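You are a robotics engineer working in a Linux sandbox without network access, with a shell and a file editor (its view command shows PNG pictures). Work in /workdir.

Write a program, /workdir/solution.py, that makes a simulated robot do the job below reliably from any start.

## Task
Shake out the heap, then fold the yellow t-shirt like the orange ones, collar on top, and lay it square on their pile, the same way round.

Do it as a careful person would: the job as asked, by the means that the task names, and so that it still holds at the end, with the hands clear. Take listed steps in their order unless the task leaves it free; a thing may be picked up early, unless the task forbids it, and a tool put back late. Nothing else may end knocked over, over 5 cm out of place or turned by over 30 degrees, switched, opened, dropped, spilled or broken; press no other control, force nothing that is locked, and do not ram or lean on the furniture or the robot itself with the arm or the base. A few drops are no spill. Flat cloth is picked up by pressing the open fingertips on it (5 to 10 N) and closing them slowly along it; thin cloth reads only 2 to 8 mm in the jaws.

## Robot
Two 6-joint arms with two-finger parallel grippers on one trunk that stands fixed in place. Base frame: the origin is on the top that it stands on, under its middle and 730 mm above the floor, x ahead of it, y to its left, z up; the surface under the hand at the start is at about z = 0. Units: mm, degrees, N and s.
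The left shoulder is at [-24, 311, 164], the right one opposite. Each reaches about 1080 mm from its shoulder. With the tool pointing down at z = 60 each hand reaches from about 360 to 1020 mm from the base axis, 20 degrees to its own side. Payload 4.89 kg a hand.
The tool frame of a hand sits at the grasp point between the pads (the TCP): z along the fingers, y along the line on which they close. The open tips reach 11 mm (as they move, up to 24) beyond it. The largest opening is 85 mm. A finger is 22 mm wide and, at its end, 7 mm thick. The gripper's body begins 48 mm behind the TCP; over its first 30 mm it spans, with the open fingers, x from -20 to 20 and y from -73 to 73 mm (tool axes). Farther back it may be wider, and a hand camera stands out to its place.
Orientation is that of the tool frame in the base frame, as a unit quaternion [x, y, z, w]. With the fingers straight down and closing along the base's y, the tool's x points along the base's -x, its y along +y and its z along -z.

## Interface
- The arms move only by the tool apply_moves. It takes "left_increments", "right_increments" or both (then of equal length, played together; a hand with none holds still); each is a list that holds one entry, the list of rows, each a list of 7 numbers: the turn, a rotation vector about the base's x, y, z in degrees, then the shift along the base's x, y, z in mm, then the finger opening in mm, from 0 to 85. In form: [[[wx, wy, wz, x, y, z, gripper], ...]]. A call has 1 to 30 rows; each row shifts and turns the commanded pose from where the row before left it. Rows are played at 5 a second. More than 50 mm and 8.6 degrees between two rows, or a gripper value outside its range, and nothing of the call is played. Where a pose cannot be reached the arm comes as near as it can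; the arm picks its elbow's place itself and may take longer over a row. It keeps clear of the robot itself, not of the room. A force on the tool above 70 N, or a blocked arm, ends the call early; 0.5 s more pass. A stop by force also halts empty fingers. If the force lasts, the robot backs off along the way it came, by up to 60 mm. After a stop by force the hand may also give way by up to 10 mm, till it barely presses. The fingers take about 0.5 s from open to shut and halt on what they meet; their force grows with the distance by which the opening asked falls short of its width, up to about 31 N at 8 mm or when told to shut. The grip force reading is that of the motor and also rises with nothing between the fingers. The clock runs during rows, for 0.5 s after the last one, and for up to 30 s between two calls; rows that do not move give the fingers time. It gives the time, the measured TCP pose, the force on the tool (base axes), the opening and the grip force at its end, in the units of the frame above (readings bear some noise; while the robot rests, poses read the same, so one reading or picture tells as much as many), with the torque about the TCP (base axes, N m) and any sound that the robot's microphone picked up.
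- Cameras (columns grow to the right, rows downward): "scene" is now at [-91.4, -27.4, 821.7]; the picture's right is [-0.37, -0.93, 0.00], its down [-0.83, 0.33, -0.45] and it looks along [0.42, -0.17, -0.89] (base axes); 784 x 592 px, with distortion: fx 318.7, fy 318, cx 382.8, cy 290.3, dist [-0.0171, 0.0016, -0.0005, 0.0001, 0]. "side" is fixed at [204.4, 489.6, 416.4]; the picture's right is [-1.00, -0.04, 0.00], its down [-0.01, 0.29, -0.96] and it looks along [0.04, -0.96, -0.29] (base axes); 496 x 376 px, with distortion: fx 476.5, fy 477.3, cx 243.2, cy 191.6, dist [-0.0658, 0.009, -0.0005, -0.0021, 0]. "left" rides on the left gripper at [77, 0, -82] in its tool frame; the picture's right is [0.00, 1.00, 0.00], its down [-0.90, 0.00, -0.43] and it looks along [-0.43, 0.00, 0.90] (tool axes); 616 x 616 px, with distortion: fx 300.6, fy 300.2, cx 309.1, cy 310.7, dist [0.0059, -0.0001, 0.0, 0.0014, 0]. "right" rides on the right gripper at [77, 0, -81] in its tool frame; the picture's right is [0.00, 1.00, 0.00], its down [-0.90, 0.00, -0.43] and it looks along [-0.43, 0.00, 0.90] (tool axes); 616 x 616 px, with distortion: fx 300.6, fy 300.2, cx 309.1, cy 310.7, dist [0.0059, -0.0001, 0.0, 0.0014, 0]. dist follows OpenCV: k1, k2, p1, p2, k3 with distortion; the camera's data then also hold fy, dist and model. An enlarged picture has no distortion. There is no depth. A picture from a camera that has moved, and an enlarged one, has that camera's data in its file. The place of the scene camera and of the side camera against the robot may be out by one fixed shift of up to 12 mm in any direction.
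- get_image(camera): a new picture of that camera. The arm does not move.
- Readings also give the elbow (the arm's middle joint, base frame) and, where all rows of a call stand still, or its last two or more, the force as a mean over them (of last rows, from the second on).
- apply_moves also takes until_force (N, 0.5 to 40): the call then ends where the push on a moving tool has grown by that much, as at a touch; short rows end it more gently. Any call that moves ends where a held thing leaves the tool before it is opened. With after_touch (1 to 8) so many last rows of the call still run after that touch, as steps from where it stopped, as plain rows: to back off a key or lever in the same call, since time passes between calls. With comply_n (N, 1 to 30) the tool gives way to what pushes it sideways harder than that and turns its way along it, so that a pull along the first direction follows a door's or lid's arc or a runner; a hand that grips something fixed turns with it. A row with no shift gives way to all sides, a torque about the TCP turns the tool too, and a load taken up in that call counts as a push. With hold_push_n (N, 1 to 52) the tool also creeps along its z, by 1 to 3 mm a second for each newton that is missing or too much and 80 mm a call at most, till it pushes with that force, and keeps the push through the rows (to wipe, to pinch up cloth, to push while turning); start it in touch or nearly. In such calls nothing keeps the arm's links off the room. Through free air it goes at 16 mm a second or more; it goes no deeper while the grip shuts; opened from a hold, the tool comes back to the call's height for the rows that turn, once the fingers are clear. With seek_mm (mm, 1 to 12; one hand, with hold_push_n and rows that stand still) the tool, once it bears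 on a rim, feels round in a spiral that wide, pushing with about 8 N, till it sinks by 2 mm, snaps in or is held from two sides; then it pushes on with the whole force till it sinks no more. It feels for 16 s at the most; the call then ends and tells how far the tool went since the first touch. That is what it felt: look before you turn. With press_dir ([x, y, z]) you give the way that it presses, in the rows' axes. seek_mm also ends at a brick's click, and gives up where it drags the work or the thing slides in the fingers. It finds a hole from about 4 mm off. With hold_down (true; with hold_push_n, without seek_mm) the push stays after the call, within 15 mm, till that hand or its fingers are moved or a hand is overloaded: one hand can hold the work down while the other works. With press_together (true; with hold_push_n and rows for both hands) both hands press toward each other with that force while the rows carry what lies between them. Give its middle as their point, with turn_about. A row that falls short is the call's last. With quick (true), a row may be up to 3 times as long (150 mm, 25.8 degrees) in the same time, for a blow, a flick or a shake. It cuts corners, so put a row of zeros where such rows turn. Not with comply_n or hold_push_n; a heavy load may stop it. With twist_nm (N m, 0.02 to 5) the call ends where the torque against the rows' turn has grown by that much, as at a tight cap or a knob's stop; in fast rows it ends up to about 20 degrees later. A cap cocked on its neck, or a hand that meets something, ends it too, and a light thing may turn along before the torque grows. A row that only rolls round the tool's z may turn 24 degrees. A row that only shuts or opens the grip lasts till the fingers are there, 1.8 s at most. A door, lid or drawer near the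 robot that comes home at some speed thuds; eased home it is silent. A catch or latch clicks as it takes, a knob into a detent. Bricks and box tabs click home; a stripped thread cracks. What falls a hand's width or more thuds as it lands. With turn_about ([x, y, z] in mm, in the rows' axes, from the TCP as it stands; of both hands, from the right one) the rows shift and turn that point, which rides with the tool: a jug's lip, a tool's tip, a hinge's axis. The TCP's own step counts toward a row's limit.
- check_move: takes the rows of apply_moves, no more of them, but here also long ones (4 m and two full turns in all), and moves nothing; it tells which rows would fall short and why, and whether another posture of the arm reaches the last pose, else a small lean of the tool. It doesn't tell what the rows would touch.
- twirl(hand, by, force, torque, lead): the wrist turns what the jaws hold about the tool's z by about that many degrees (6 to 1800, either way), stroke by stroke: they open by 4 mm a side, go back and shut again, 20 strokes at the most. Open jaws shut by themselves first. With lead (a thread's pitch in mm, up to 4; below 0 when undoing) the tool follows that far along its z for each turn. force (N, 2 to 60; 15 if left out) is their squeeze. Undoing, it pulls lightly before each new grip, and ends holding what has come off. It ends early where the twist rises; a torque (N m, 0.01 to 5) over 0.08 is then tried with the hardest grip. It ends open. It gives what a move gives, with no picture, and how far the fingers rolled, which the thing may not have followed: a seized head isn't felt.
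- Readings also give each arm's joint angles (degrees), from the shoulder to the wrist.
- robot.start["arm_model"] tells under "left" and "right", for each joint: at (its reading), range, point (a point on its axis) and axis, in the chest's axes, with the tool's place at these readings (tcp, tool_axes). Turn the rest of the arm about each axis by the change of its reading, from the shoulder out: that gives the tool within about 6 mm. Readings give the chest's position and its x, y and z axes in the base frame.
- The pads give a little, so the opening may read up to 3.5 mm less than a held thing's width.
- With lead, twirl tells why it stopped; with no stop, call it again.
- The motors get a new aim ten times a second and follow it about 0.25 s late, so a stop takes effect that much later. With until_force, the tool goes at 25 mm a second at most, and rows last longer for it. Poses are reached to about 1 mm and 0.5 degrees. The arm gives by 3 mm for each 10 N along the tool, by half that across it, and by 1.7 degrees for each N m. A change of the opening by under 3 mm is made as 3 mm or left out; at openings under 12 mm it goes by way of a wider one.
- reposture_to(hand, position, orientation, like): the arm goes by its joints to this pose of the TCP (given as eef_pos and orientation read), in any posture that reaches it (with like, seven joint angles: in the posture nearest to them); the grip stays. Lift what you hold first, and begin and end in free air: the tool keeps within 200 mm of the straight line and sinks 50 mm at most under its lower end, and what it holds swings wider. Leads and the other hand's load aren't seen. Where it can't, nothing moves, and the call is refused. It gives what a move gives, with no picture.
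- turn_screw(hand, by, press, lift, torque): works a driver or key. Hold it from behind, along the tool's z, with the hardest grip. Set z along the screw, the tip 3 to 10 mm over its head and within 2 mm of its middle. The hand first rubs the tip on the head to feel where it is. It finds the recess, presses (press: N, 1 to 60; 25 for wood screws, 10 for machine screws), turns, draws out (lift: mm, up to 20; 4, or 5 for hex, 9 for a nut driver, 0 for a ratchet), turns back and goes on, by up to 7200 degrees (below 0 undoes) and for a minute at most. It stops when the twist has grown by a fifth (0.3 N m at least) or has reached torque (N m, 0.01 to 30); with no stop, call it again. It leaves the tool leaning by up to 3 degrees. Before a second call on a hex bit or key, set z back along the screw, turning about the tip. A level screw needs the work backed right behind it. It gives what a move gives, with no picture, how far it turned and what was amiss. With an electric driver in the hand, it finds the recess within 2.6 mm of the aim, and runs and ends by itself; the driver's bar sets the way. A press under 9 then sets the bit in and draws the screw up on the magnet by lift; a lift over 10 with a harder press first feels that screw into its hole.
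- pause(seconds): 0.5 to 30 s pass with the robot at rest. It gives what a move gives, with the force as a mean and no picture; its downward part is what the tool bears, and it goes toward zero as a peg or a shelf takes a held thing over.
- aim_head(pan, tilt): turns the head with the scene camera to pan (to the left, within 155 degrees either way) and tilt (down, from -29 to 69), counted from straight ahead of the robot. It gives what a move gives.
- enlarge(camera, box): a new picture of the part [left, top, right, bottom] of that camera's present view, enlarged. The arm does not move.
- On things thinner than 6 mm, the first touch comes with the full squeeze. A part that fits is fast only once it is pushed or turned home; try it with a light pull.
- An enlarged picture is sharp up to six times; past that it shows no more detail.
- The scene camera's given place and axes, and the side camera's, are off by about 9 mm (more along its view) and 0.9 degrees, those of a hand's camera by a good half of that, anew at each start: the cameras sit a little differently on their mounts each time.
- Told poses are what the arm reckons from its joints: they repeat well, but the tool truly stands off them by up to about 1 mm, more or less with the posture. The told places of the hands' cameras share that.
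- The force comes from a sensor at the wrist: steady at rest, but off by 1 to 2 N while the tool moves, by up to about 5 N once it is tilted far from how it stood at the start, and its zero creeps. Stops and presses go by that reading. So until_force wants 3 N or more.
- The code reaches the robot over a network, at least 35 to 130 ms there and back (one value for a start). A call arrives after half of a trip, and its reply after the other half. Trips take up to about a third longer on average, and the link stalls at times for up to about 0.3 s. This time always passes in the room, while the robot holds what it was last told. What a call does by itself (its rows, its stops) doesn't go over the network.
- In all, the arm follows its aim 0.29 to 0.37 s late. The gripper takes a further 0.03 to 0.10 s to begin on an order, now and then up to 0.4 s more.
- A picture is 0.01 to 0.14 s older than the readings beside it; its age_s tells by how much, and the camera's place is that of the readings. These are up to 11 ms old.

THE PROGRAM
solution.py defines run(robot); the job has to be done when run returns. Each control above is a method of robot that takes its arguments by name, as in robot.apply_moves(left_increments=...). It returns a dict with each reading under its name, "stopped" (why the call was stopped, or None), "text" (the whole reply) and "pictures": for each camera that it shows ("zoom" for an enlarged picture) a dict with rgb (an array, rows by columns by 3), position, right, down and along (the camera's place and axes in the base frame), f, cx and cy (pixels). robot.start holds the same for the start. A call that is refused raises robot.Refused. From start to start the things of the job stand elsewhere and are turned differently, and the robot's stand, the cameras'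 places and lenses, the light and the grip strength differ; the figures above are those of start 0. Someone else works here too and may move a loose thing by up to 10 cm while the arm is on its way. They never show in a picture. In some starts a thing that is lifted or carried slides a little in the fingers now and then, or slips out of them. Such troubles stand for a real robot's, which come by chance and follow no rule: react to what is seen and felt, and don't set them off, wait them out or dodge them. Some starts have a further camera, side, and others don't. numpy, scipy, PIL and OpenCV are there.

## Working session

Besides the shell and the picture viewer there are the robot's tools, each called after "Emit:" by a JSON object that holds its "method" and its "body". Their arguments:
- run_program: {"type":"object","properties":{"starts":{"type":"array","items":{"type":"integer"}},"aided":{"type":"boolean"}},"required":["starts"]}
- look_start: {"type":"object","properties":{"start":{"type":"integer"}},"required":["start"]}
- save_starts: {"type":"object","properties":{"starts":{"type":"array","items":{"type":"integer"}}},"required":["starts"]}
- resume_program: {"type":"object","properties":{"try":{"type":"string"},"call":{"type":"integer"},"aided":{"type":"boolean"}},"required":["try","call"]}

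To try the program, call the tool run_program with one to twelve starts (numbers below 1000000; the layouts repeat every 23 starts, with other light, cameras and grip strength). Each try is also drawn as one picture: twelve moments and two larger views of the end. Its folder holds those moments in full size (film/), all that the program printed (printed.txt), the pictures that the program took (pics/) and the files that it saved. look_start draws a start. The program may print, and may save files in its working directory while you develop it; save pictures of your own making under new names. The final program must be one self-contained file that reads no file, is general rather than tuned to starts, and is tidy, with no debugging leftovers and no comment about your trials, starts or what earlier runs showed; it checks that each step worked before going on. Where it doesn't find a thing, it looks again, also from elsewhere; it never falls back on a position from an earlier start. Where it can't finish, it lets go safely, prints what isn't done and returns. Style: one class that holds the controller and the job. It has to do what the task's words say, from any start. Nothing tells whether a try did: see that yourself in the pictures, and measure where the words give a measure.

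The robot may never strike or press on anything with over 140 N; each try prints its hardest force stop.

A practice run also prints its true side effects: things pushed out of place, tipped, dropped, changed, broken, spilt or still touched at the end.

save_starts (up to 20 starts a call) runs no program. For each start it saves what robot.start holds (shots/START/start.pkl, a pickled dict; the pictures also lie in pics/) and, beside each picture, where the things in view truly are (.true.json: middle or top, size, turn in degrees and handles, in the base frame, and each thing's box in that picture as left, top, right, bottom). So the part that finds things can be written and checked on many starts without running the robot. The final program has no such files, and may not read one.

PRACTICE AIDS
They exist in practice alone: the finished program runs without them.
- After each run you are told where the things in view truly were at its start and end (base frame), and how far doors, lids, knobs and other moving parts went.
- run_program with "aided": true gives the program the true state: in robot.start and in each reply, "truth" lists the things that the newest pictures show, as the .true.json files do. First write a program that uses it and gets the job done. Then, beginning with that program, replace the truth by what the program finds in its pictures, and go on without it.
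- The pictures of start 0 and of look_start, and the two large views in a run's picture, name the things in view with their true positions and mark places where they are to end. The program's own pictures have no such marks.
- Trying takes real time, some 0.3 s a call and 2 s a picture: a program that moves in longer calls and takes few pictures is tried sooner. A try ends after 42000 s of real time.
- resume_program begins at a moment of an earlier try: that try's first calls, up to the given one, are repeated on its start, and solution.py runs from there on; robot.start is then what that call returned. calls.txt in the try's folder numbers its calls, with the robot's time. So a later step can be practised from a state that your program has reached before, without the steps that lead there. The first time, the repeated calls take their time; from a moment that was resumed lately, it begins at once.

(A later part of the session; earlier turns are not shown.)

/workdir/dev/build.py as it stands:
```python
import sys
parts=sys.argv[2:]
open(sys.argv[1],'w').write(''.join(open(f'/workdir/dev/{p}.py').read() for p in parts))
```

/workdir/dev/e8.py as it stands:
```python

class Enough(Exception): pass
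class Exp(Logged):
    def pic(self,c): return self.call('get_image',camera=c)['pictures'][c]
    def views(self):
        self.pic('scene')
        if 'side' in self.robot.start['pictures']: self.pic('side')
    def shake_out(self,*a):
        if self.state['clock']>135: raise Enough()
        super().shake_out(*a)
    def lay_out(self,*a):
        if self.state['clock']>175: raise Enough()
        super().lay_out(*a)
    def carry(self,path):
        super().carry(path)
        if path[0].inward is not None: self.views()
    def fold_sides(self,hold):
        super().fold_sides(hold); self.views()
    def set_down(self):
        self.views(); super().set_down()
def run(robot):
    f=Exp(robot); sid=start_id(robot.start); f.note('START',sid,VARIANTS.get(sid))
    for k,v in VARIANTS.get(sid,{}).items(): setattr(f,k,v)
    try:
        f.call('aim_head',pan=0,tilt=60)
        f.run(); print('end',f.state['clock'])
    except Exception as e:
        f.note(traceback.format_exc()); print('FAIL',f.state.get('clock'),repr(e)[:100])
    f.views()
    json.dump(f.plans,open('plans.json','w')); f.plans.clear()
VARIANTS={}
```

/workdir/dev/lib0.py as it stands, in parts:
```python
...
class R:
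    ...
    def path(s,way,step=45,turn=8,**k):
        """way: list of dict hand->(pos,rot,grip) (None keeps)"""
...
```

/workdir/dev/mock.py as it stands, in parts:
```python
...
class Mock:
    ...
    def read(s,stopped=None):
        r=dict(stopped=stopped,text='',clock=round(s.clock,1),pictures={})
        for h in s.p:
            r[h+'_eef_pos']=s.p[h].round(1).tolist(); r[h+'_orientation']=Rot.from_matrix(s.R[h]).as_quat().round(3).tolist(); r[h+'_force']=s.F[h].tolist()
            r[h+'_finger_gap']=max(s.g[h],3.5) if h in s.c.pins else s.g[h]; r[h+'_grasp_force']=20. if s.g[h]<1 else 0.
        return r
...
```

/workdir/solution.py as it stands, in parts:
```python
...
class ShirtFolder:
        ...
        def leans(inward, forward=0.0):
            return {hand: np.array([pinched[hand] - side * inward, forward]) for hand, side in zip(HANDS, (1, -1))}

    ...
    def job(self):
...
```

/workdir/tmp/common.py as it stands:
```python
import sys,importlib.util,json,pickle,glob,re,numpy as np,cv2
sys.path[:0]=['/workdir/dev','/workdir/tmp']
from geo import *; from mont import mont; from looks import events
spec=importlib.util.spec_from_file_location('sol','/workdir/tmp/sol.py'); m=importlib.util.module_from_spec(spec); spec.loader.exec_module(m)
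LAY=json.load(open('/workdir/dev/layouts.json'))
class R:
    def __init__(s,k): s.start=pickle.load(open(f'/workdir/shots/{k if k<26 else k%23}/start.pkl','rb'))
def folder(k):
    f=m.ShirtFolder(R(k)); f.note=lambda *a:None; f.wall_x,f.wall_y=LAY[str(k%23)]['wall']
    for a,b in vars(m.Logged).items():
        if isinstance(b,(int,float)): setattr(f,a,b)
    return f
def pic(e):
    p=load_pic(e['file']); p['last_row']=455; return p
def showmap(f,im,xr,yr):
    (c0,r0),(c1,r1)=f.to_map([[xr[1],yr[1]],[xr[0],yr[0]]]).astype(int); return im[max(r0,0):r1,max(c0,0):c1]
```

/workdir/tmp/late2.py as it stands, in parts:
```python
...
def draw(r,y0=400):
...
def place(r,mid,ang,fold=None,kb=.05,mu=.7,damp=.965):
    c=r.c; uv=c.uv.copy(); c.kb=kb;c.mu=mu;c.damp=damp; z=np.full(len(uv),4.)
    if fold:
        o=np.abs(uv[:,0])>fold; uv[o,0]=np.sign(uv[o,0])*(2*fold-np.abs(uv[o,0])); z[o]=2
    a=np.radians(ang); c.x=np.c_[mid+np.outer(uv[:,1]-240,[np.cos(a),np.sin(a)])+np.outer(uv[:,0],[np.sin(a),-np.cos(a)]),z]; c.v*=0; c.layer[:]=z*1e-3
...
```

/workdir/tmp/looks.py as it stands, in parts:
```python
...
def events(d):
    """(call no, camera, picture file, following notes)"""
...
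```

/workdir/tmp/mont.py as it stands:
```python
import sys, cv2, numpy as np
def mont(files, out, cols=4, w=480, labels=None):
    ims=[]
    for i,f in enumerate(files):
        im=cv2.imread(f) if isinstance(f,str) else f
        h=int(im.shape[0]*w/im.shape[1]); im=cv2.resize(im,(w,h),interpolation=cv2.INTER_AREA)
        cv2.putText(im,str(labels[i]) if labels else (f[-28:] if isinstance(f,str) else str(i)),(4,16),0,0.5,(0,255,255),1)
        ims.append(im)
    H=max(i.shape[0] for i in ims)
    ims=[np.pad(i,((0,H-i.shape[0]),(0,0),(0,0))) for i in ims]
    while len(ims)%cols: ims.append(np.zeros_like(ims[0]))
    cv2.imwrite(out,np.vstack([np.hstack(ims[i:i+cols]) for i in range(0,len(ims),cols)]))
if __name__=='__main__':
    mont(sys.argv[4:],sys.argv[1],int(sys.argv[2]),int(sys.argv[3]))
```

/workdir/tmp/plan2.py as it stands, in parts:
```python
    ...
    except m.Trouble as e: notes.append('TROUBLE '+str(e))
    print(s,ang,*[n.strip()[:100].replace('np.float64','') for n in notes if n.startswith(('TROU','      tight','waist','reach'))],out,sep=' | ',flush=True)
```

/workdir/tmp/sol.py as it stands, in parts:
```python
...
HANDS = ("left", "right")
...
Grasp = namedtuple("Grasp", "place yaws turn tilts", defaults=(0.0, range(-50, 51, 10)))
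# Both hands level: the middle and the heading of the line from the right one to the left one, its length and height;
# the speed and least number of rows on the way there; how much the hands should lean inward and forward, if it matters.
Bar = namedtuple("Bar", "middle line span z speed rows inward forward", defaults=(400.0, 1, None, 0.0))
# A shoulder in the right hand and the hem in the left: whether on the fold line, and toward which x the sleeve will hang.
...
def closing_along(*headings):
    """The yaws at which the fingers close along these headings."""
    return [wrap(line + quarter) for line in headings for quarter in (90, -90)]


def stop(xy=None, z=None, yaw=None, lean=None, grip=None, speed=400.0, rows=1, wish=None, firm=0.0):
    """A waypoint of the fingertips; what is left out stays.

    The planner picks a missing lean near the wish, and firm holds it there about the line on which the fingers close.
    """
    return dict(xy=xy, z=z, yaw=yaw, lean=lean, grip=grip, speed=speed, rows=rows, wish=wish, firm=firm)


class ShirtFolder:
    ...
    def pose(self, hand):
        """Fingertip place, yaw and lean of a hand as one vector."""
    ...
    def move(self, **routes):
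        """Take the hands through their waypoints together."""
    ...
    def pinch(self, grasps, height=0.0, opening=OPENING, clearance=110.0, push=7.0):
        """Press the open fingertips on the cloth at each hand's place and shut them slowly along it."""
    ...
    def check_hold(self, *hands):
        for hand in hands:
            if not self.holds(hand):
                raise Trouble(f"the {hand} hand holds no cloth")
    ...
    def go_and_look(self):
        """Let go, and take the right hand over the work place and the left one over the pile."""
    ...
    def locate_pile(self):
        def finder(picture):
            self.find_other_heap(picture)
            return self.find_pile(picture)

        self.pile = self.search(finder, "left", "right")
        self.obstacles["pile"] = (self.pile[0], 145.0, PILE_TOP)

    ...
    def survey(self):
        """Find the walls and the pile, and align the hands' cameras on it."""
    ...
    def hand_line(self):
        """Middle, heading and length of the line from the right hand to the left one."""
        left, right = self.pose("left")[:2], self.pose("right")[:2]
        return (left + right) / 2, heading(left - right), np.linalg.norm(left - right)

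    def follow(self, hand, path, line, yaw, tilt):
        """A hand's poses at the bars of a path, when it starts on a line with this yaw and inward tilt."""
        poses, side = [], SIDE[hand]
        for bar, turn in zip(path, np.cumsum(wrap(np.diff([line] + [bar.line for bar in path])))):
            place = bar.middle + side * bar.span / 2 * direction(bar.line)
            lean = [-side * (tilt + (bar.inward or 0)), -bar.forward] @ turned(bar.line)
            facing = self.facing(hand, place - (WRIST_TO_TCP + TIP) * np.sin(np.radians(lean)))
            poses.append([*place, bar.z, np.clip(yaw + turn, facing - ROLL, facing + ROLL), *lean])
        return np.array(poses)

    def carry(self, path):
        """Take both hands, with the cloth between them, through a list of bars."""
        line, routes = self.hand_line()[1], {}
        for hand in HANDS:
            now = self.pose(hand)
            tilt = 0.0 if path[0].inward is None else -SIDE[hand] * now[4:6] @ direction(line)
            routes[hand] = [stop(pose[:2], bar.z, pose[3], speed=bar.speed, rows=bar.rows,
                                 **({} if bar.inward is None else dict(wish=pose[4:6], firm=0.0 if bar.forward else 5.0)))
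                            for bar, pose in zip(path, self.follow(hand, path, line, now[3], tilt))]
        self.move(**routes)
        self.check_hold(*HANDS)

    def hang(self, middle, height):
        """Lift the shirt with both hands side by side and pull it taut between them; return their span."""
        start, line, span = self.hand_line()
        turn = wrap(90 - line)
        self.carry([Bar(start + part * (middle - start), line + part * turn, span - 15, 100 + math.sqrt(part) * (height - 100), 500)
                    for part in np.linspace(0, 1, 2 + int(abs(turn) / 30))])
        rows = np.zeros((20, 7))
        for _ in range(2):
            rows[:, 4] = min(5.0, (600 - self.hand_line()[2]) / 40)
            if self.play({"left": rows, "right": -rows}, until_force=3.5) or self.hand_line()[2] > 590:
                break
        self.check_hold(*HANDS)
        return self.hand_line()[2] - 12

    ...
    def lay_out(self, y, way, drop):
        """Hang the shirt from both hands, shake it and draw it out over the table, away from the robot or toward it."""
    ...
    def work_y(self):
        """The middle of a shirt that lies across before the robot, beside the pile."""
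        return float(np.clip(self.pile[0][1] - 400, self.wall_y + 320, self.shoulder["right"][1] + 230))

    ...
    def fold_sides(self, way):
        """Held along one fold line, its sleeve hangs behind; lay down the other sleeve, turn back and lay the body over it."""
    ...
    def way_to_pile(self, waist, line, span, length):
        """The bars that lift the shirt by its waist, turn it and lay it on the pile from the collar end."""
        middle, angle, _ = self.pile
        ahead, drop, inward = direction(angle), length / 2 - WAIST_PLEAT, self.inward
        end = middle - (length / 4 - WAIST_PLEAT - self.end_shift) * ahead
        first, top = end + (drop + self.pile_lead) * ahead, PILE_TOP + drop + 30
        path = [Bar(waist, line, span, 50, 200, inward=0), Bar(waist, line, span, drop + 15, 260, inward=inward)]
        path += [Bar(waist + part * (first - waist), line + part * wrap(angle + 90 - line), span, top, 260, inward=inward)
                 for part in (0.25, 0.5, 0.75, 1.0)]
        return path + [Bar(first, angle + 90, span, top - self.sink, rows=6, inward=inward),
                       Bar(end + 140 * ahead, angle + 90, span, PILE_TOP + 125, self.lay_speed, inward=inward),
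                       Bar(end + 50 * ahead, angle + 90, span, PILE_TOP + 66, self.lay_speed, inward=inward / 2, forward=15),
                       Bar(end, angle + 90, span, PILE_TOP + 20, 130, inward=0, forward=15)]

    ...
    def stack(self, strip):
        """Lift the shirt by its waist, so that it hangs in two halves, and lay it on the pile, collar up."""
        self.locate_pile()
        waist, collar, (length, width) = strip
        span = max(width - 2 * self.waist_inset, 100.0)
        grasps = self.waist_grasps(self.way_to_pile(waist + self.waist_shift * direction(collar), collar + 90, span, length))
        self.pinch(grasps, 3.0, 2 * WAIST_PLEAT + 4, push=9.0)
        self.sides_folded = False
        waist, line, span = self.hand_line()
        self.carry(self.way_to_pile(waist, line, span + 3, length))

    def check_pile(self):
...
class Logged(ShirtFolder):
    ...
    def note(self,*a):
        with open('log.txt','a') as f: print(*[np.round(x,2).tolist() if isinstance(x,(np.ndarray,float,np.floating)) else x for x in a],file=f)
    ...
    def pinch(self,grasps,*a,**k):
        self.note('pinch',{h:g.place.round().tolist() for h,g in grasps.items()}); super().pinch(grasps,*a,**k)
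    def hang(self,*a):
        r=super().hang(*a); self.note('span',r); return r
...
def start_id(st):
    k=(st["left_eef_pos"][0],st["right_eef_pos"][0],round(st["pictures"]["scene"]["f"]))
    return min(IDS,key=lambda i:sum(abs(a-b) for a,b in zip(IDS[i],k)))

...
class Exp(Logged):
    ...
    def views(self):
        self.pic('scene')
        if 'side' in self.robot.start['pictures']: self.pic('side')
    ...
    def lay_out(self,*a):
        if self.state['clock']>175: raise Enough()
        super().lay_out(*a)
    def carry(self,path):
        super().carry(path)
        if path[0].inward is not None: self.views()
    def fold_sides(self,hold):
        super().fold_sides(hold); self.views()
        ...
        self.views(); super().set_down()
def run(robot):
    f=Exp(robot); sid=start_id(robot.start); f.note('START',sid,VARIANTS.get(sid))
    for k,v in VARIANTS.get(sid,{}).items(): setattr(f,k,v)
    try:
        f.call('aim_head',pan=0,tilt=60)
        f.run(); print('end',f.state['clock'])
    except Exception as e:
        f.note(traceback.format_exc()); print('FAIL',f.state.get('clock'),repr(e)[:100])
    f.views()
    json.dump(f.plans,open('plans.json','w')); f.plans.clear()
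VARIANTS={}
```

View /workdir/tmp/m1.png

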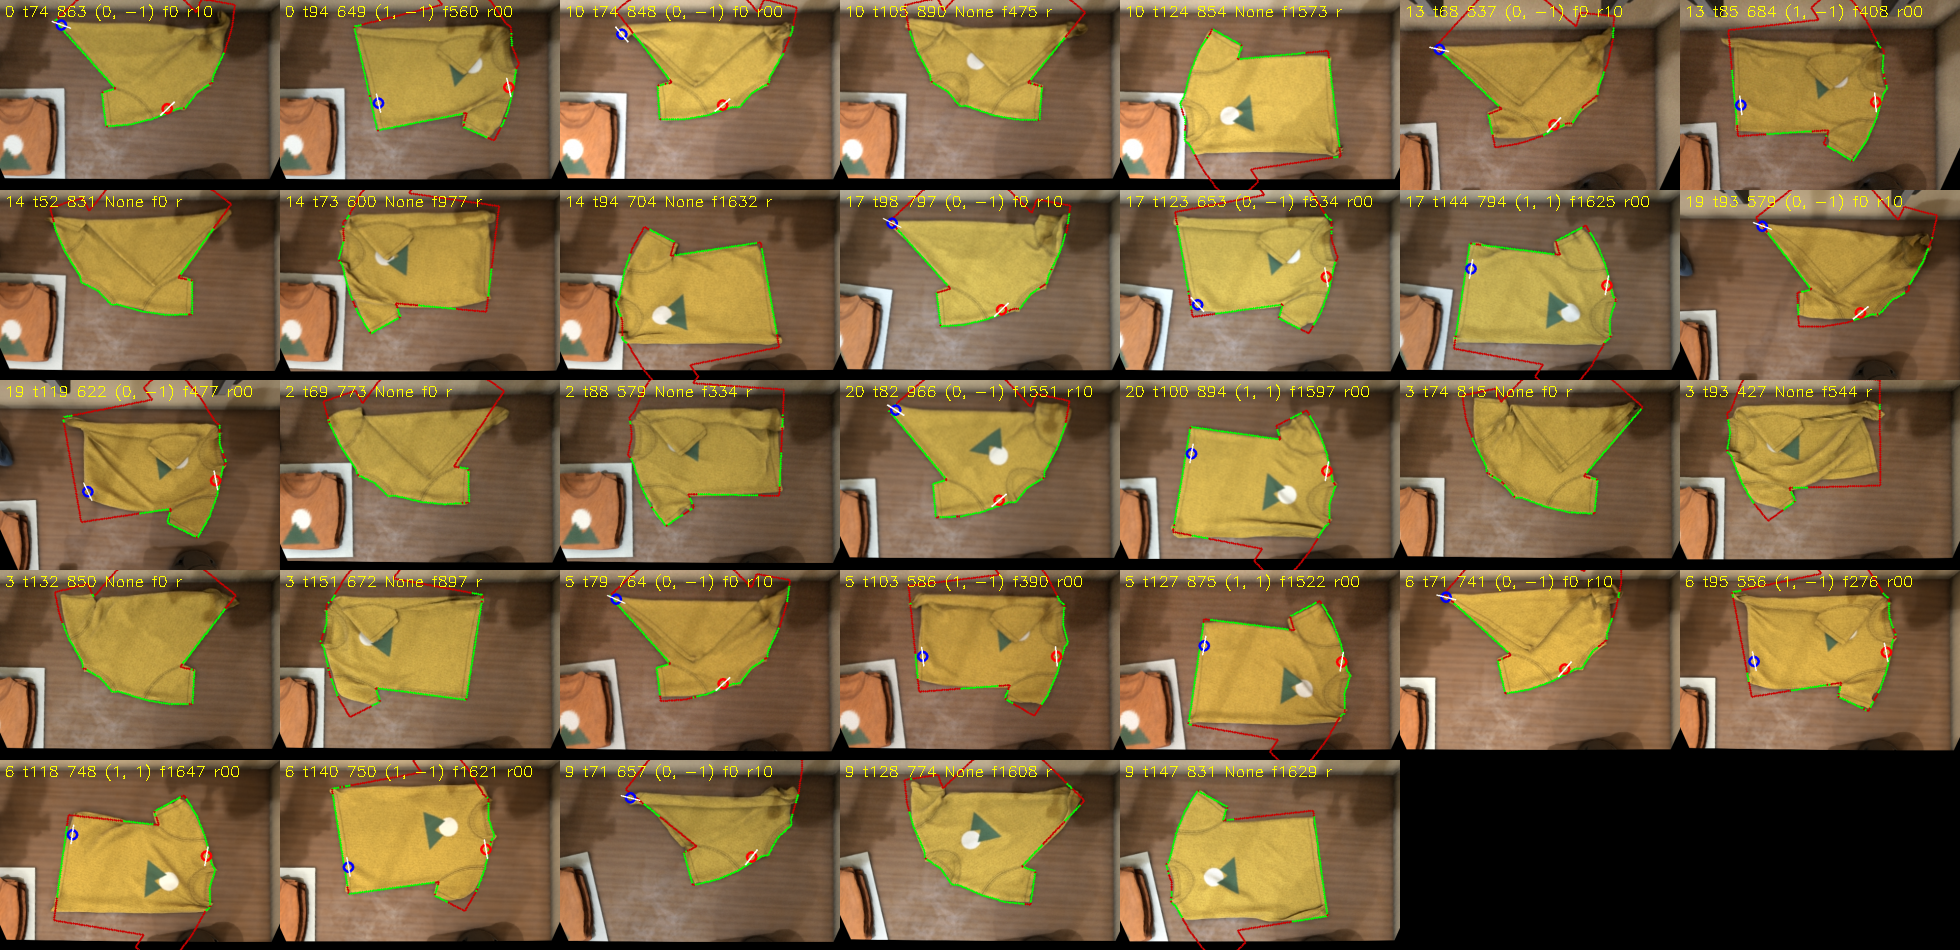

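```bash
cd /workdir/tmp; cat late2.py; cat looks.py fin.py
```

```text
import sys,importlib.util,json,numpy as np,cv2
sys.path[:0]=['/workdir/dev','/workdir/tmp']
from mock import Mock
from mont import mont
spec=importlib.util.spec_from_file_location('sol','/workdir/tmp/sol.py'); m=importlib.util.module_from_spec(spec); spec.loader.exec_module(m)
def draw(r,y0=400):
    c=r.c; im=np.full((330,520,3),90,np.uint8); s=2.2
    P=lambda x:np.stack([(y0-x[...,1])/s,(700-x[...,0])/s],-1)
    px,py,a=r.L['pile']; a=np.radians(a); M=np.array([[np.cos(a),np.sin(a)],[-np.sin(a),np.cos(a)]])
    cv2.fillPoly(im,[P(np.array([(115,103),(115,-103),(-115,-103),(-115,103)])@M+[px,py]).astype(np.int32)],(60,120,210))
    X=c.x[c.T]; up=np.cross(X[:,1]-X[:,0],X[:,2]-X[:,0])[:,2]>0; mm=c.uv[c.T].mean(1)
    for t in np.argsort(c.layer[c.T].mean(1)*1e3+X[...,2].mean(1)):
        col=(70,200,230) if up[t] else (40,140,170)
        if up[t] and np.hypot(mm[t,0],mm[t,1]-338)<30: col=(255,255,255)
        cv2.fillConvexPoly(im,P(X[t]).astype(np.int32),col)
    return im
def place(r,mid,ang,fold=None,kb=.05,mu=.7,damp=.965):
    c=r.c; uv=c.uv.copy(); c.kb=kb;c.mu=mu;c.damp=damp; z=np.full(len(uv),4.)
    if fold:
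        o=np.abs(uv[:,0])>fold; uv[o,0]=np.sign(uv[o,0])*(2*fold-np.abs(uv[o,0])); z[o]=2
    a=np.radians(ang); c.x=np.c_[mid+np.outer(uv[:,1]-240,[np.cos(a),np.sin(a)])+np.outer(uv[:,0],[np.sin(a),-np.cos(a)]),z]; c.v*=0; c.layer[:]=z*1e-3
def go(start,ang,mode,**var):
    r=Mock(start); f=m.Exp(r); f.wall_x,f.wall_y=r.wx,r.wy; notes=[]
    f.note=lambda *a: notes.append(' '.join(str(np.round(x,1).tolist() if isinstance(x,(np.ndarray,float,np.floating)) else x) for x in a))
    for k,v in var.items(): setattr(f,k,v)
    f.go_and_look(); f.locate_pile(); ims=[]
    if mode=='strip': place(r,np.array([r.wx-95-f.half_width(),f.work_y()]),ang,f.half_width()); f.sides_folded=True
    else: place(r,np.array([r.wx-290,f.work_y()]),ang)
    for k in range(2):
        try: done=f.next_step()
        except m.Trouble as e: notes.append('TROUBLE '+str(e)); break
        f.go_and_look(); ims.append(draw(r))
        if done: break
    while len(ims)<2: ims.append(np.zeros((330,520,3),np.uint8))
    print(start,ang,round(r.clock),*[n[:130] for n in notes if n.startswith(('TROU','      tight','box','hold','==','span'))],sep='\n   ')
    return ims
if __name__=='__main__':
    ims=[];lab=[]
    for s in sys.argv[2:]:
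        for ang in (90,-90):
            ims+=go(int(s),ang,sys.argv[1])[:1 if sys.argv[1]=='strip' else 2]; lab+=[f'{s} {ang}']*(1 if sys.argv[1]=='strip' else 2)
    mont(ims,'/workdir/tmp/m1.png',4,400,lab)
import sys,re,glob,os,numpy as np,cv2
sys.path.insert(0,'/workdir/tmp')
from geo import *; from mont import mont
def events(d):
    """(call no, camera, picture file, following notes)"""
    L=open(d+'/log.txt').read().split('\n'); ev=[]; files=sorted(glob.glob(d+'/pics/*.png')); files=[f for f in files if not os.path.basename(f).startswith('000')]
    k=0;t=0
    for i,l in enumerate(L):
        m=re.match(r'#(\d+) t=([\d.]+)',l)
        if m: t=float(m.group(2))
        m=re.match(r"#(\d+) .*get_image.*'camera': '(\w+)'",l)
        if m:
            notes=[]
            for x in L[i+1:]:
                if x.startswith('#'): break
                notes.append(x)
            ev.append(dict(n=int(m.group(1)),cam=m.group(2),file=files[k] if k<len(files) else None,notes=notes,t=t)); k+=1
    return ev
def view(e,xr=(80,680),yr=(-680,200),z=4):
    im=ortho(load_pic(e['file']),z,xr,yr,1.6)
    for x in e['notes']:
        if x.startswith('pinch'):
            for h,p in eval(x[6:]).items(): cv2.circle(im,(int((yr[1]-p[1])/1.6),int((xr[1]-p[0])/1.6)),7,(0,0,255) if h=='right' else (255,0,0),2)
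    return im
if __name__=='__main__':
    run=sys.argv[1]; kind=sys.argv[2]; ims=[];lab=[]
    for s in sys.argv[3:]:
        for e in events(f'/workdir/runs/{run}_start{s}'):
            n=' '.join(e['notes'])
            if e['file'] and (('L' in kind and re.search('match|box',n)) or ('T' in kind and 'trailing' in n)):
                ims.append(view(e)); m=re.search(r'match (\d+)',n); lab.append(f"{s} t{e['t']:.0f} "+(m.group(1) if m else 'tr'))
    mont(ims,'/workdir/tmp/m1.png',5,390,lab)
from common import *
ims=[];lab=[]
for d in sys.argv[1:]:
    ev=events('/workdir/runs/'+d)
    e=[e for e in ev if e['cam']=='left'][-1]; pl=[x for x in open('/workdir/runs/'+d+'/log.txt') if x.startswith('pile')][-1]; px,py=eval(pl[5:pl.index(']')+1])
    ims+=[ortho(load_pic(e['file']),62,(px-180,px+180),(py-200,py+200),0.8)]; lab+=[d]
    sides=[e for e in ev if e['cam']=='side' and e['file']]
    ims+=[cv2.imread(sides[0]['file'])[60:330,:300]]; lab+=['']
    fl=sorted(glob.glob(f'/workdir/runs/{d}/film/*.png')); print(len(fl),fl[-5:])
    for k in (8,9,10): ims.append(cv2.imread(fl[k])[130:480,150:540]); lab.append(k)
mont(ims,'/workdir/tmp/m1.png',5,400,lab)
```

```bash
cd /workdir/tmp; cat > plan3.py <<'E'
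from late2 import *
ims=[];lab=[]
for s in sys.argv[1:]:
  for mode in ('side-','side+','z-','z+'):
    r=Mock(int(s)); f=m.Exp(r); notes=[]; f.plans.clear()
    f.note=lambda *a: notes.append(' '.join(str(np.round(x,1).tolist() if isinstance(x,(np.ndarray,float,np.floating)) else x) for x in a))
    try:
        f.survey(); notes.clear(); way=1 if mode[-1]=='+' else -1
        # flat shirt, held side toward `way`
        y=f.work_y(); x=r.wx-70-93 if way>0 else r.wx-70-170
        place(r,np.array([x,y]),-90)
        r.c.x[:,0]=np.minimum(r.c.x[:,0],r.wx-3)
        xs=x+way*93
        cl=m.closing_along(0,10,-10)
        g={'left':m.Grasp(np.array([xs,y+224]),cl),'right':m.Grasp(np.array([xs,y-205]),cl)}
        f.go_and_look(); t=r.clock; f.pinch(g)
        if mode[0]=='z': f.fold_sides(way)
        else: f.lay_out(y,way,m.REACH+93-m.PLEAT)
        f.go_and_look(); notes.append(f'reach t {r.clock-t:.0f}')
    except m.Trouble as e: notes.append('TROUBLE '+str(e))
    ims.append(draw(r)); lab.append(s+mode)
    print(s,mode,*[n.strip()[:100].replace('np.float64','') for n in notes if n.startswith(('TROU','      tight','waist','reach','span'))],sep=' | ',flush=True)
mont(ims,'/workdir/tmp/m1.png',4,400,lab)
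E
python3 plan3.py 0 6 13 11 1 4
```

```text
0 | side- | span 429.9 | reach t 14
0 | side+ | span 420.6 | reach t 14
0 | z- | span 429.9 | reach t 14
0 | z+ | span 420.6 | reach t 13
6 | side- | span 429.9 | reach t 14
6 | side+ | span 420.6 | reach t 14
6 | z- | span 429.8 | reach t 14
6 | z+ | span 420.5 | reach t 13
13 | side- | span 429.9 | reach t 14
13 | side+ | span 420.7 | reach t 13
13 | z- | span 429.9 | reach t 14
13 | z+ | span 420.7 | reach t 13
11 | side- | span 429.8 | reach t 14
11 | side+ | span 420.5 | reach t 14
11 | z- | span 429.8 | reach t 14
11 | z+ | span 420.6 | reach t 14
1 | side- | span 429.9 | reach t 14
1 | side+ | span 429.9 | reach t 13
1 | z- | span 420.6 | reach t 14
1 | z+ | span 429.9 | reach t 13
4 | side- | tight right 2 self (5, 9) row 6 of 8 [167, -406, 24, 80, -9, -49, 40] | tight right 0 self (7, 0) row 0 of 6 [168, -406, 2, 80, -9, -49, 0] | span 429.9 | reach t 14
4 | side+ | span 430.0 | reach t 13
4 | z- | tight right 2 self (5, 9) row 6 of 8 [167, -406, 24, 80, -9, -49, 40] | tight right 0 self (7, 0) row 0 of 5 [168, -406, 2, 80, -9, -49, 0] | span 420.7 | reach t 14
4 | z+ | span 430.0 | reach t 13
```

```bash
cd /workdir; for d in runs/010_start*; do echo -n "$d: "; grep -o '"lies_open":[0-9.]*' $d/log.txt | cut -d: -f2 | uniq | tr '\n' ' '; echo -n " | "; grep '^pile' $d/log.txt | cut -d']' -f1 | tr '\n' ' '; echo; done; grep truth runs/011_start20/log.txt | tail -1; ls runs/010_start0; cat shots/0/pics/000_scene.true.json | head -c 2500
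```

```text
runs/010_start0:  | pile [240.34, 120.05 pile [239.93, 118.54 
runs/010_start10:  | pile [232.89, 122.06 pile [225.25, 121.12 
runs/010_start13:  | pile [149.2, 210.83 pile [139.82, 209.14 
runs/010_start14:  | pile [243.83, 129.09 pile [239.11, 128.32 
runs/010_start17:  | pile [220.09, 179.86 
runs/010_start19:  | pile [142.03, 209.84 
runs/010_start2:  | pile [256.12, 107.49 pile [250.94, 107.31 
runs/010_start20:  | pile [222.39, 208.79 pile [212.24, 207.88 
runs/010_start3:  | pile [222.13, 189.7 
runs/010_start5:  | pile [229.17, 140.01 pile [212.22, 135.27 
runs/010_start6:  | pile [188.95, 212.83 
runs/010_start9:  | pile [213.72, 202.01 
calls.txt
film
film.png
log.txt
pics
plans.json
printed.txt
solution.py
{"time_s": 0.0, "things": [{"name": "yellow t-shirt", "centre": [283.0, -137.0, 35.0], "corners": [[183.0, -109.0, 6.0], [218.0, -234.0, 10.0], [368.0, -175.0, 10.0], [351.0, -28.0, 4.0]], "top_z": 128.0, "own_corners": [[288.0, -56.0, 2.0], [306.0, -132.0, 1.0], [185.0, -153.0, 1.0], [356.0, -76.0, 3.0]], "lies_open": 0.17, "neck": [230.0, -228.0, 2.0], "box": [328, 264, 414, 331]}, {"name": "folded orange t-shirt", "centre": [248.0, 127.0, 37.0], "size": [215.0, 244.0, 21.0], "yaw": -88.0, "tilt": 0, "foot_top_z": [27.0, 47.0], "box": [234, 293, 328, 393]}, {"name": "folded orange t-shirt", "centre": [246.0, 119.0, 16.0], "size": [215.0, 244.0, 21.0], "yaw": -90.0, "tilt": 0, "foot_top_z": [4.0, 28.0], "box": [259, 297, 332, 395]}, {"name": "laundry board", "centre": [247.0, 120.0, 3.0], "size": [250.0, 300.0, 6.0], "yaw": -89.0, "tilt": 0, "foot_top_z": [0.0, 6.0], "box": [230, 280, 350, 417]}]}
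```

```bash
cd /workdir; python3 - <<'E'
s=open('dev/job.py').read()
a=s.index("    def carry(self, path):"); b=s.index("    def hang(")
s=s[:a]+'''    def carry(self, path, tilts=None):
        """Take both hands, with the cloth between them, through a list of bars; with tilts, they keep their leans."""
        line, routes = self.hand_line()[1], {}
        for hand in HANDS:
            poses = self.follow(hand, path, line, self.pose(hand)[3], tilts[hand] if tilts else 0.0)
            routes[hand] = [stop(pose[:2], bar.z, pose[3], speed=bar.speed, rows=bar.rows, wish=pose[4:6] if tilts else None,
                                 firm=5.0 if tilts and not bar.forward else 0.0) for bar, pose in zip(path, poses)]
        self.move(**routes)
        self.check_hold(*HANDS)

'''+s[b:]
s=s.replace("(tilt + (bar.inward or 0))","(tilt + bar.inward)")
s=s.replace("""        self.carry(self.way_to_pile(waist, line, span + 3, length))
""","""        path, tilts = self.way_to_pile(waist, line, span + 3, length), {h: grasps[h].tilts[0] for h in HANDS}
        self.carry(path[:-3], tilts)
        self.carry(path[-3:], tilts)
""")
s=s.replace("top - self.sink, rows=6,","top - self.sink, rows=4,")
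s=s.replace("50, 200, inward=0)","50, 200)").replace("130, inward=0, forward=15","130, forward=15")
open('dev/job.py','w').write(s)
s=open('dev/head.py').read()
s=s.replace("defaults=(400.0, 1, None, 0.0))","defaults=(400.0, 1, 0.0, 0.0))").replace("inward and forward, if it matters.","inward and forward.")
open('dev/head.py','w').write(s)
s=open('dev/e8.py').read()
s=s.replace("""    def carry(self,path):
        super().carry(path)
        if path[0].inward is not None: self.views()""","""    def carry(self,path,tilts=None):
        super().carry(path,tilts)
        if tilts: self.views()""")
open('dev/e8.py','w').write(s)
open('dev/e9.py','w').write('''
def run(robot):
    f=Logged(robot); f.note('START',start_id(robot.start))
    try:
        f.survey(); f.go_and_look(); f.locate_pile()
        t=[t for t in robot.start['truth'] if 'orange' in t['name']]
        t=max(t,key=lambda t:t['centre'][2]) if t else None
        print(f.state['clock'],{h:e.round(1).tolist() for h,e in f.camera_error.items()},t and (f.pile[0]-t['centre'][:2]).round(1),t and round(f.pile[1]-t['yaw']-90,1),f.pile[2].round())
    except Exception as e:
        f.note(traceback.format_exc()); print('FAIL',repr(e)[:100])
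''')
E
python3 dev/build.py tmp/sol.py head ctl survey match job log ids e8; cd tmp; python3 plan2.py 0 13 1; cd ..; python3 dev/build.py solution.py head ctl survey match job log ids e9
```

```text
0 | -90 | waist 1201.2 [0, 15] | reach [116.8, 82.8] | 
     L in [0, 4, 5, 5, 5, 5, 5, 5] fwd [0, 2, 0, 0, 0, 0, 0, 0] skew [0, 0, 0, 0, 0, 0, 0, 0]
     R in [15, 19, 20, 20, 20, 20, 20, 20] fwd [0, 0, 0, 0, 0, 0, 0, 0] skew [0, 0, 0, 0, 0, 0, 0, 0]
13 | -90 | waist 7136.9 [-5, 20] | reach [80.0, 81.4] | 
     L in [-5, -1, 0, 0, 0, 0, 0, 0] fwd [0, 0, 0, 0, 0, 0, 0, 0] skew [0, 0, 0, 0, 0, 0, 0, 0]
     R in [20, 24, 25, 25, 25, 25, 25, 25] fwd [0, 0, 0, 0, 0, 0, 0, 0] skew [0, 0, 0, 0, 0, 0, 0, 0]
1 | -90 | waist 32230.2 [-5, 10] | reach [117.4, 77.8] | 
     L in [-5, -1, 0, 0, 0, 0, 0, 0] fwd [0, 10, 0, 0, 0, 0, 0, 0] skew [0, 0, 0, 0, 0, 0, 0, 0]
     R in [10, 14, 15, 15, 15, 15, 15, 15] fwd [0, 0, 0, 0, 0, 0, 0, 0] skew [0, 0, 0, 0, 0, 0, 0, 0]
```

Emit:
{"method": "run_program", "body": {"starts": [0,1,5,13,11,6], "aided": true}}

```text
start 0: the program ran to its end; ended at 14 s after 12 calls; force stops 0; side effects: none; picture: runs/015_start0/film.png
truly, at the start (base frame, mm): yellow t-shirt middle [283.0, -137.0, 35.0], its own corners (two of the hem, then the upper outer ends) [[288.0, -56.0, 2.0], [306.0, -132.0, 1.0], [185.0, -153.0, 1.0], [356.0, -76.0, 3.0]], the middle of its top edge [230.0, -228.0, 2.0], 17% lying open; folded orange t-shirt middle [248.0, 127.0, 37.0], turned -88.0 degrees; folded orange t-shirt middle [246.0, 119.0, 16.0], turned -90.0 degrees; laundry board middle [247.0, 120.0, 3.0], turned -89.0 degrees
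truly, at the end (base frame, mm): yellow t-shirt middle [283.0, -137.0, 35.0], its own corners (two of the hem, then the upper outer ends) [[288.0, -56.0, 2.0], [306.0, -132.0, 1.0], [185.0, -153.0, 1.0], [356.0, -76.0, 3.0]], the middle of its top edge [230.0, -228.0, 2.0], 17% lying open; folded orange t-shirt middle [248.0, 127.0, 37.0], turned -88.0 degrees; folded orange t-shirt middle [246.0, 119.0, 16.0], turned -90.0 degrees
13.7 {'left': [0.6, -5.1], 'right': [2.5, 3.4]} [-4.2 -2.5] -2.8 [225. 203.]

start 1: the program ran to its end; ended at 11 s after 10 calls; force stops 0; side effects: none; picture: runs/015_start1/film.png
truly, at the start (base frame, mm): yellow t-shirt middle [113.0, -169.0, 35.0], its own corners (two of the hem, then the upper outer ends) [[109.0, -250.0, 2.0], [90.0, -174.0, 1.0], [211.0, -152.0, 1.0], [40.0, -230.0, 3.0]], the middle of its top edge [166.0, -78.0, 2.0], 17% lying open; blue shorts middle [352.0, 283.0, 33.0], its own corners (two of the hem, then the upper outer ends) [[404.0, 274.0, 1.0], [399.0, 391.0, 1.0], [291.0, 406.0, 3.0], [264.0, 256.0, 3.0]], the middle of its top edge [335.0, 361.0, 1.0], 18% lying open
truly, at the end (base frame, mm): yellow t-shirt middle [113.0, -169.0, 35.0], its own corners (two of the hem, then the upper outer ends) [[109.0, -250.0, 2.0], [90.0, -174.0, 1.0], [211.0, -152.0, 1.0], [40.0, -230.0, 3.0]], the middle of its top edge [166.0, -78.0, 2.0], 17% lying open; folded orange t-shirt middle [69.0, 198.0, 37.0], turned -92.0 degrees; folded orange t-shirt middle [66.0, 188.0, 16.0], turned -95.0 degrees
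10.5 {'left': [3.0, -2.1], 'right': [0.0, 0.0]} None None [224. 199.]

start 5: the program ran to its end; ended at 13 s after 10 calls; force stops 0; side effects: none; picture: runs/015_start5/film.png
truly, at the start (base frame, mm): yellow t-shirt middle [283.0, -137.0, 35.0], its own corners (two of the hem, then the upper outer ends) [[288.0, -56.0, 2.0], [306.0, -132.0, 1.0], [185.0, -153.0, 1.0], [356.0, -76.0, 3.0]], the middle of its top edge [230.0, -228.0, 2.0], 17% lying open; folded orange t-shirt middle [241.0, 142.0, 37.0], turned -82.0 degrees; folded orange t-shirt middle [243.0, 139.0, 16.0], turned -85.0 degrees; laundry board middle [241.0, 135.0, 3.0], turned -84.0 degrees; blue shorts middle [502.0, 333.0, 33.0], its own corners (two of the hem, then the upper outer ends) [[554.0, 324.0, 1.0], [549.0, 441.0, 1.0], [441.0, 456.0, 3.0], [414.0, 306.0, 3.0]], the middle of its top edge [485.0, 411.0, 1.0], 18% lying open
truly, at the end (base frame, mm): yellow t-shirt middle [283.0, -137.0, 35.0], its own corners (two of the hem, then the upper outer ends) [[288.0, -56.0, 2.0], [306.0, -132.0, 1.0], [185.0, -153.0, 1.0], [356.0, -76.0, 3.0]], the middle of its top edge [230.0, -228.0, 2.0], 17% lying open; folded orange t-shirt middle [241.0, 142.0, 37.0], turned -82.0 degrees; folded orange t-shirt middle [243.0, 139.0, 16.0], turned -85.0 degrees
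12.5 {'left': [0.0, 0.0], 'right': [-1.6, 2.0]} [-8.2 -0.1] -3.4 [228. 205.]

start 13: the program ran to its end; ended at 8 s after 8 calls; force stops 0; side effects: none; picture: runs/015_start13/film.png
truly, at the start (base frame, mm): yellow t-shirt middle [233.0, -87.0, 35.0], its own corners (two of the hem, then the upper outer ends) [[238.0, -6.0, 2.0], [256.0, -82.0, 1.0], [135.0, -104.0, 1.0], [306.0, -26.0, 3.0]], the middle of its top edge [180.0, -178.0, 2.0], 17% lying open
truly, at the end (base frame, mm): yellow t-shirt middle [233.0, -87.0, 35.0], its own corners (two of the hem, then the upper outer ends) [[238.0, -6.0, 2.0], [256.0, -82.0, 1.0], [135.0, -104.0, 1.0], [306.0, -26.0, 3.0]], the middle of its top edge [180.0, -178.0, 2.0], 17% lying open; folded orange t-shirt middle [147.0, 211.0, 37.0], turned -86.0 degrees; folded orange t-shirt middle [148.0, 206.0, 16.0], turned -88.0 degrees
7.8 {'left': [0.0, 0.0], 'right': [0.0, 0.0]} None None [221. 198.]

start 11: the program ran to its end; ended at 13 s after 10 calls; force stops 0; side effects: none; picture: runs/015_start11/film.png
truly, at the start (base frame, mm): yellow t-shirt middle [233.0, -187.0, 35.0], its own corners (two of the hem, then the upper outer ends) [[238.0, -106.0, 2.0], [256.0, -182.0, 1.0], [135.0, -204.0, 1.0], [306.0, -126.0, 3.0]], the middle of its top edge [180.0, -278.0, 2.0], 17% lying open; blue shorts middle [452.0, 283.0, 33.0], its own corners (two of the hem, then the upper outer ends) [[504.0, 274.0, 1.0], [499.0, 391.0, 1.0], [391.0, 406.0, 3.0], [364.0, 256.0, 3.0]], the middle of its top edge [435.0, 361.0, 1.0], 18% lying open
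truly, at the end (base frame, mm): yellow t-shirt middle [233.0, -187.0, 35.0], its own corners (two of the hem, then the upper outer ends) [[238.0, -106.0, 2.0], [256.0, -182.0, 1.0], [135.0, -204.0, 1.0], [306.0, -126.0, 3.0]], the middle of its top edge [180.0, -278.0, 2.0], 17% lying open; folded orange t-shirt middle [140.0, 208.0, 37.0], turned -86.0 degrees; folded orange t-shirt middle [141.0, 202.0, 16.0], turned -89.0 degrees
12.9 {'left': [0.0, 0.0], 'right': [2.1, -7.7]} None None [218. 196.]

start 6: the program ran to its end; ended at 16 s after 12 calls; force stops 0; side effects: none; picture: runs/015_start6/film.png
truly, at the start (base frame, mm): yellow t-shirt middle [283.0, -137.0, 35.0], its own corners (two of the hem, then the upper outer ends) [[288.0, -56.0, 2.0], [306.0, -132.0, 1.0], [185.0, -153.0, 1.0], [356.0, -76.0, 3.0]], the middle of its top edge [230.0, -228.0, 2.0], 17% lying open
truly, at the end (base frame, mm): yellow t-shirt middle [283.0, -137.0, 35.0], its own corners (two of the hem, then the upper outer ends) [[288.0, -56.0, 2.0], [306.0, -132.0, 1.0], [185.0, -153.0, 1.0], [356.0, -76.0, 3.0]], the middle of its top edge [230.0, -228.0, 2.0], 17% lying open; folded orange t-shirt middle [193.0, 220.0, 37.0], turned -90.0 degrees; folded orange t-shirt middle [190.0, 212.0, 16.0], turned -92.0 degrees
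16.0 {'left': [0.0, 0.0], 'right': [5.7, 2.6]} None None [220. 198.]
```

```bash
cd /workdir; for s in 0 1 5 13 11 6; do echo "--- $s"; grep -vE "truth" runs/015_start$s/log.txt | grep -E "pile|camera|tight|STOP|right \[|left \[|short" | cut -c1-150; done; cd tmp; python3 - <<'E'
from common import *
ims=[];lab=[]
for s in (1,5,13,11,6):
    for e in events(f'/workdir/runs/015_start{s}'):
        if e['file']: ims.append(cv2.imread(e['file'])); lab.append(f"{s} {e['cam']} {e['n']} {'ok' if any(n.startswith('pile') for n in e['notes']) else 'X'}")
mont(ims,'/workdir/tmp/m1.png',7,280,lab)
E
```

```text
--- 0
      left [300, 192, 430, 0, 0, 0] F [-0.3, 0.8, -0.7] gap 85.1
      right [395, -248, 450, 0, 0, 0] F [0.0, -0.4, -0.2] gap 85.1
#2 t=None real=3 get_image [] {'camera': 'left'}  
pile [244.92, 119.03] -0.08 [225.97, 201.92]
      left [228, 95, 441, -127, 1, 0] F [-0.1, 0.6, -0.5] gap 85.1
      right [416, -397, 430, 0, 0, 0] F [0.2, 0.0, -0.2] gap 85.1
#4 t=None real=2 get_image [] {'camera': 'left'}  
pile [239.97, 127.01] 0.07 [224.08, 201.99]
      left [263, 144, 440, 54, 0, 0] F [-0.3, 0.3, 0.3] gap 85.1
      right [416, -397, 430, 0, 0, 0] F [0.2, 0.0, -0.5] gap 85.1
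#6 t=None real=3 get_image [] {'camera': 'left'}  
pile [248.94, 122.06] -0.14 [225.97, 203.85]
camera left [0.65, -5.08]
      left [316, 382, 429, 0, 0, 0] F [0.0, 0.6, -0.2] gap 85.1
      right [270, 102, 440, -33, 0, -1] F [0.6, 0.0, -0.2] gap 85.1
#8 t=None real=2 get_image [] {'camera': 'right'}  
pile [249.93, 124.03] 0.15 [220.18, 195.99]
      left [316, 383, 430, 0, 0, 0] F [0.0, 0.6, 0.3] gap 85.1
      right [220, 135, 440, 148, 0, 0] F [0.4, 0.1, 0.0] gap 85.1
#10 t=None real=2 get_image [] {'camera': 'right'}  
pile [242.0, 121.05] -0.13 [219.75, 197.88]
camera right [2.54, 3.39]
      left [305, 118, 430, 0, 0, 0] F [0.2, 0.8, 0.6] gap 85.1
      right [396, -248, 451, 0, 0, 0] F [-0.1, 0.5, -0.1] gap 85.1
#12 t=None real=3 get_image [] {'camera': 'left'}  
pile [243.8, 124.48] -0.83 [224.51, 202.94]
--- 1
      left [152, 140, 430, 0, 0, 0] F [0.4, -0.7, 0.3] gap 85.3
      right [247, -300, 450, 0, 0, 0] F [-0.1, -0.7, -0.4] gap 85.3
#2 t=None real=2 get_image [] {'camera': 'left'}  
pile [71.87, 194.36] -3.92 [223.53, 202.83]
      left [49, 176, 440, -141, 0, 0] F [0.6, -0.5, 0.2] gap 85.3
      right [268, -450, 430, 0, -10, 0] F [-0.1, 0.3, 0.0] gap 85.3
#4 t=None real=2 get_image [] {'camera': 'left'}  
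pile [64.48, 196.18] -4.68 [221.75, 196.7]
      left [95, 213, 441, 40, 0, 0] F [-0.3, -0.2, 0.4] gap 85.3
      right [267, -450, 430, 0, -10, 0] F [0.1, 0.4, 0.3] gap 85.3
#6 t=None real=4 get_image [] {'camera': 'left'}  
pile [71.77, 196.72] -5.63 [221.71, 199.86]
camera left [2.99, -2.1]
      left [167, 331, 430, 0, -10, 0] F [0.0, -0.5, 0.1] gap 85.3
      right [100, 186, 440, -14, 0, 7] F [-0.4, -0.1, -0.2] gap 85.3
#8 t=None real=2 get_image [] {'camera': 'right'}  
      left [132, 194, 430, 0, 0, 0] F [0.2, 0.0, 0.7] gap 85.3
      right [247, -297, 450, 0, 0, 2] F [-0.3, -0.4, -0.5] gap 85.3
#10 t=None real=2 get_image [] {'camera': 'left'}  
pile [68.48, 195.41] -3.38 [223.72, 198.53]
--- 5
      left [299, 189, 430, 0, 0, 0] F [0.3, -0.9, -0.5] gap 85.2
      right [393, -251, 450, 0, 0, 0] F [0.2, -0.4, 0.1] gap 85.2
#2 t=None real=3 get_image [] {'camera': 'left'}  
pile [233.04, 141.04] 5.82 [228.69, 204.08]
      left [216, 116, 440, -124, 1, 0] F [0.6, -1.0, 0.0] gap 85.2
      right [413, -401, 430, 0, 0, 0] F [-0.3, 0.1, -0.1] gap 85.2
#4 t=None real=2 get_image [] {'camera': 'left'}  
      left [315, 380, 430, 0, 0, 0] F [0.0, -0.6, -0.8] gap 85.2
      right [259, 126, 440, -30, 0, 0] F [0.1, 0.1, 0.0] gap 85.2
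#6 t=None real=4 get_image [] {'camera': 'right'}  
pile [239.15, 143.68] 5.44 [220.1, 198.06]
      left [313, 379, 430, 0, 0, 0] F [0.0, -1.1, -0.7] gap 85.2
      right [208, 156, 440, 150, 0, 0] F [0.2, -0.3, -0.1] gap 85.2
#8 t=None real=3 get_image [] {'camera': 'right'}  
pile [239.83, 138.64] 5.92 [220.61, 200.72]
camera right [-1.56, 2.01]
      left [294, 141, 430, 0, 0, 0] F [0.3, -0.6, -0.3] gap 85.2
      right [394, -250, 450, 0, 0, 0] F [-0.2, 0.0, -0.2] gap 85.2
#10 t=None real=3 get_image [] {'camera': 'left'}  
pile [232.8, 141.88] 4.59 [228.38, 204.84]
--- 13
      left [247, 234, 430, 0, 0, 0] F [-0.3, -0.5, -0.2] gap 85.1
      right [341, -206, 450, 0, 0, 0] F [0.7, -0.2, -0.5] gap 85.1
#2 t=None real=2 get_image [] {'camera': 'left'}  
pile [150.54, 210.72] 4.9 [218.68, 196.11]
      left [136, 184, 440, -121, 0, 0] F [0.1, 0.0, 0.1] gap 85.1
      right [362, -356, 430, 0, 0, 0] F [0.8, 0.6, -0.4] gap 85.1
#4 t=None real=2 get_image [] {'camera': 'left'}  
      left [261, 424, 430, 0, -10, 0] F [-0.2, -1.0, 0.3] gap 85.1
      right [178, 201, 440, -20, 0, 0] F [-0.2, 0.1, -0.7] gap 85.1
#6 t=None real=3 get_image [] {'camera': 'right'}  
      left [210, 211, 430, 0, -1, 0] F [0.0, -0.1, 0.0] gap 85.1
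      right [342, -205, 450, 0, 0, 1] F [-0.4, 0.7, -0.8] gap 85.1
#8 t=None real=2 get_image [] {'camera': 'left'}  
pile [146.84, 209.34] 1.22 [220.58, 197.66]
--- 11
      left [248, 126, 430, 0, 0, 0] F [0.1, 0.3, -1.2] gap 85.0
      right [341, -313, 450, 0, 0, 0] F [-0.3, -0.1, 0.1] gap 85.0
#2 t=None real=3 get_image [] {'camera': 'left'}  
pile [145.79, 204.24] 1.41 [218.66, 199.5]
      left [130, 179, 439, -123, 0, 0] F [0.6, 0.0, -0.5] gap 85.0
      right [363, -463, 430, 0, 0, 0] F [-0.2, 0.0, 0.1] gap 85.0
#4 t=None real=2 get_image [] {'camera': 'left'}  
      left [261, 317, 431, 0, 0, 0] F [-0.3, 0.4, -0.7] gap 85.0
      right [173, 193, 440, -20, 0, 7] F [0.1, -0.4, 0.4] gap 85.0
#6 t=None real=3 get_image [] {'camera': 'right'}  
pile [143.98, 189.35] 30.21 [217.8, 156.87]
      left [261, 317, 430, 0, 0, 0] F [0.0, -0.1, -0.2] gap 85.0
      right [117, 215, 440, 160, 0, 10] F [0.5, 0.5, 1.1] gap 85.0
#8 t=None real=2 get_image [] {'camera': 'right'}  
pile [145.34, 205.24] 3.16 [222.86, 196.04]
camera right [2.09, -7.69]
      left [207, 204, 430, 0, 0, 0] F [0.0, 0.8, -0.3] gap 85.0
      right [342, -313, 450, 0, 0, 0] F [-0.3, 0.2, 0.0] gap 85.0
#10 t=None real=3 get_image [] {'camera': 'left'}  
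pile [143.04, 205.92] 0.24 [218.02, 196.15]
--- 6
      left [298, 187, 429, 0, 0, 0] F [-0.3, 0.1, -0.2] gap 85.0
      right [392, -252, 451, 0, 0, 0] F [0.1, -0.6, 0.1] gap 85.0
#2 t=None real=3 get_image [] {'camera': 'left'}  
pile [192.12, 212.25] -2.43 [219.76, 199.05]
      left [180, 185, 441, -115, 0, 0] F [0.3, 0.2, 0.3] gap 85.0
      right [412, -402, 430, 0, 0, 0] F [0.4, -0.4, 0.2] gap 85.0
#4 t=None real=3 get_image [] {'camera': 'left'}  
pile [164.95, 198.0] -17.62 [183.91, 133.16]
      left [204, 240, 440, 66, 0, 0] F [-0.4, -0.3, 0.0] gap 85.0
      right [412, -402, 430, 0, 0, 0] F [0.2, -0.4, 0.1] gap 85.0
#6 t=None real=2 get_image [] {'camera': 'left'}  
      left [312, 379, 430, 0, 0, 0] F [-0.5, -0.7, 0.5] gap 85.0
      right [219, 200, 440, -24, 0, 0] F [1.0, -0.6, 0.1] gap 85.0
#8 t=None real=3 get_image [] {'camera': 'right'}  
pile [209.24, 209.96] 43.08 [215.45, 150.7]
      left [313, 377, 430, 0, 0, 0] F [-0.3, -0.1, 0.2] gap 85.0
      right [165, 224, 440, 156, 10, 0] F [0.7, -1.3, -0.6] gap 85.0
#10 t=None real=3 get_image [] {'camera': 'right'}  
pile [196.68, 209.71] 14.01 [206.88, 182.39]
camera right [5.69, 2.65]
      left [252, 212, 430, 0, 0, 0] F [0.0, 0.2, 0.1] gap 85.0
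      right [392, -251, 450, 0, 0, 0] F [0.2, -0.7, -0.7] gap 85.0
#12 t=None real=3 get_image [] {'camera': 'left'}  
pile [190.85, 213.09] -2.51 [220.37, 197.5]
```

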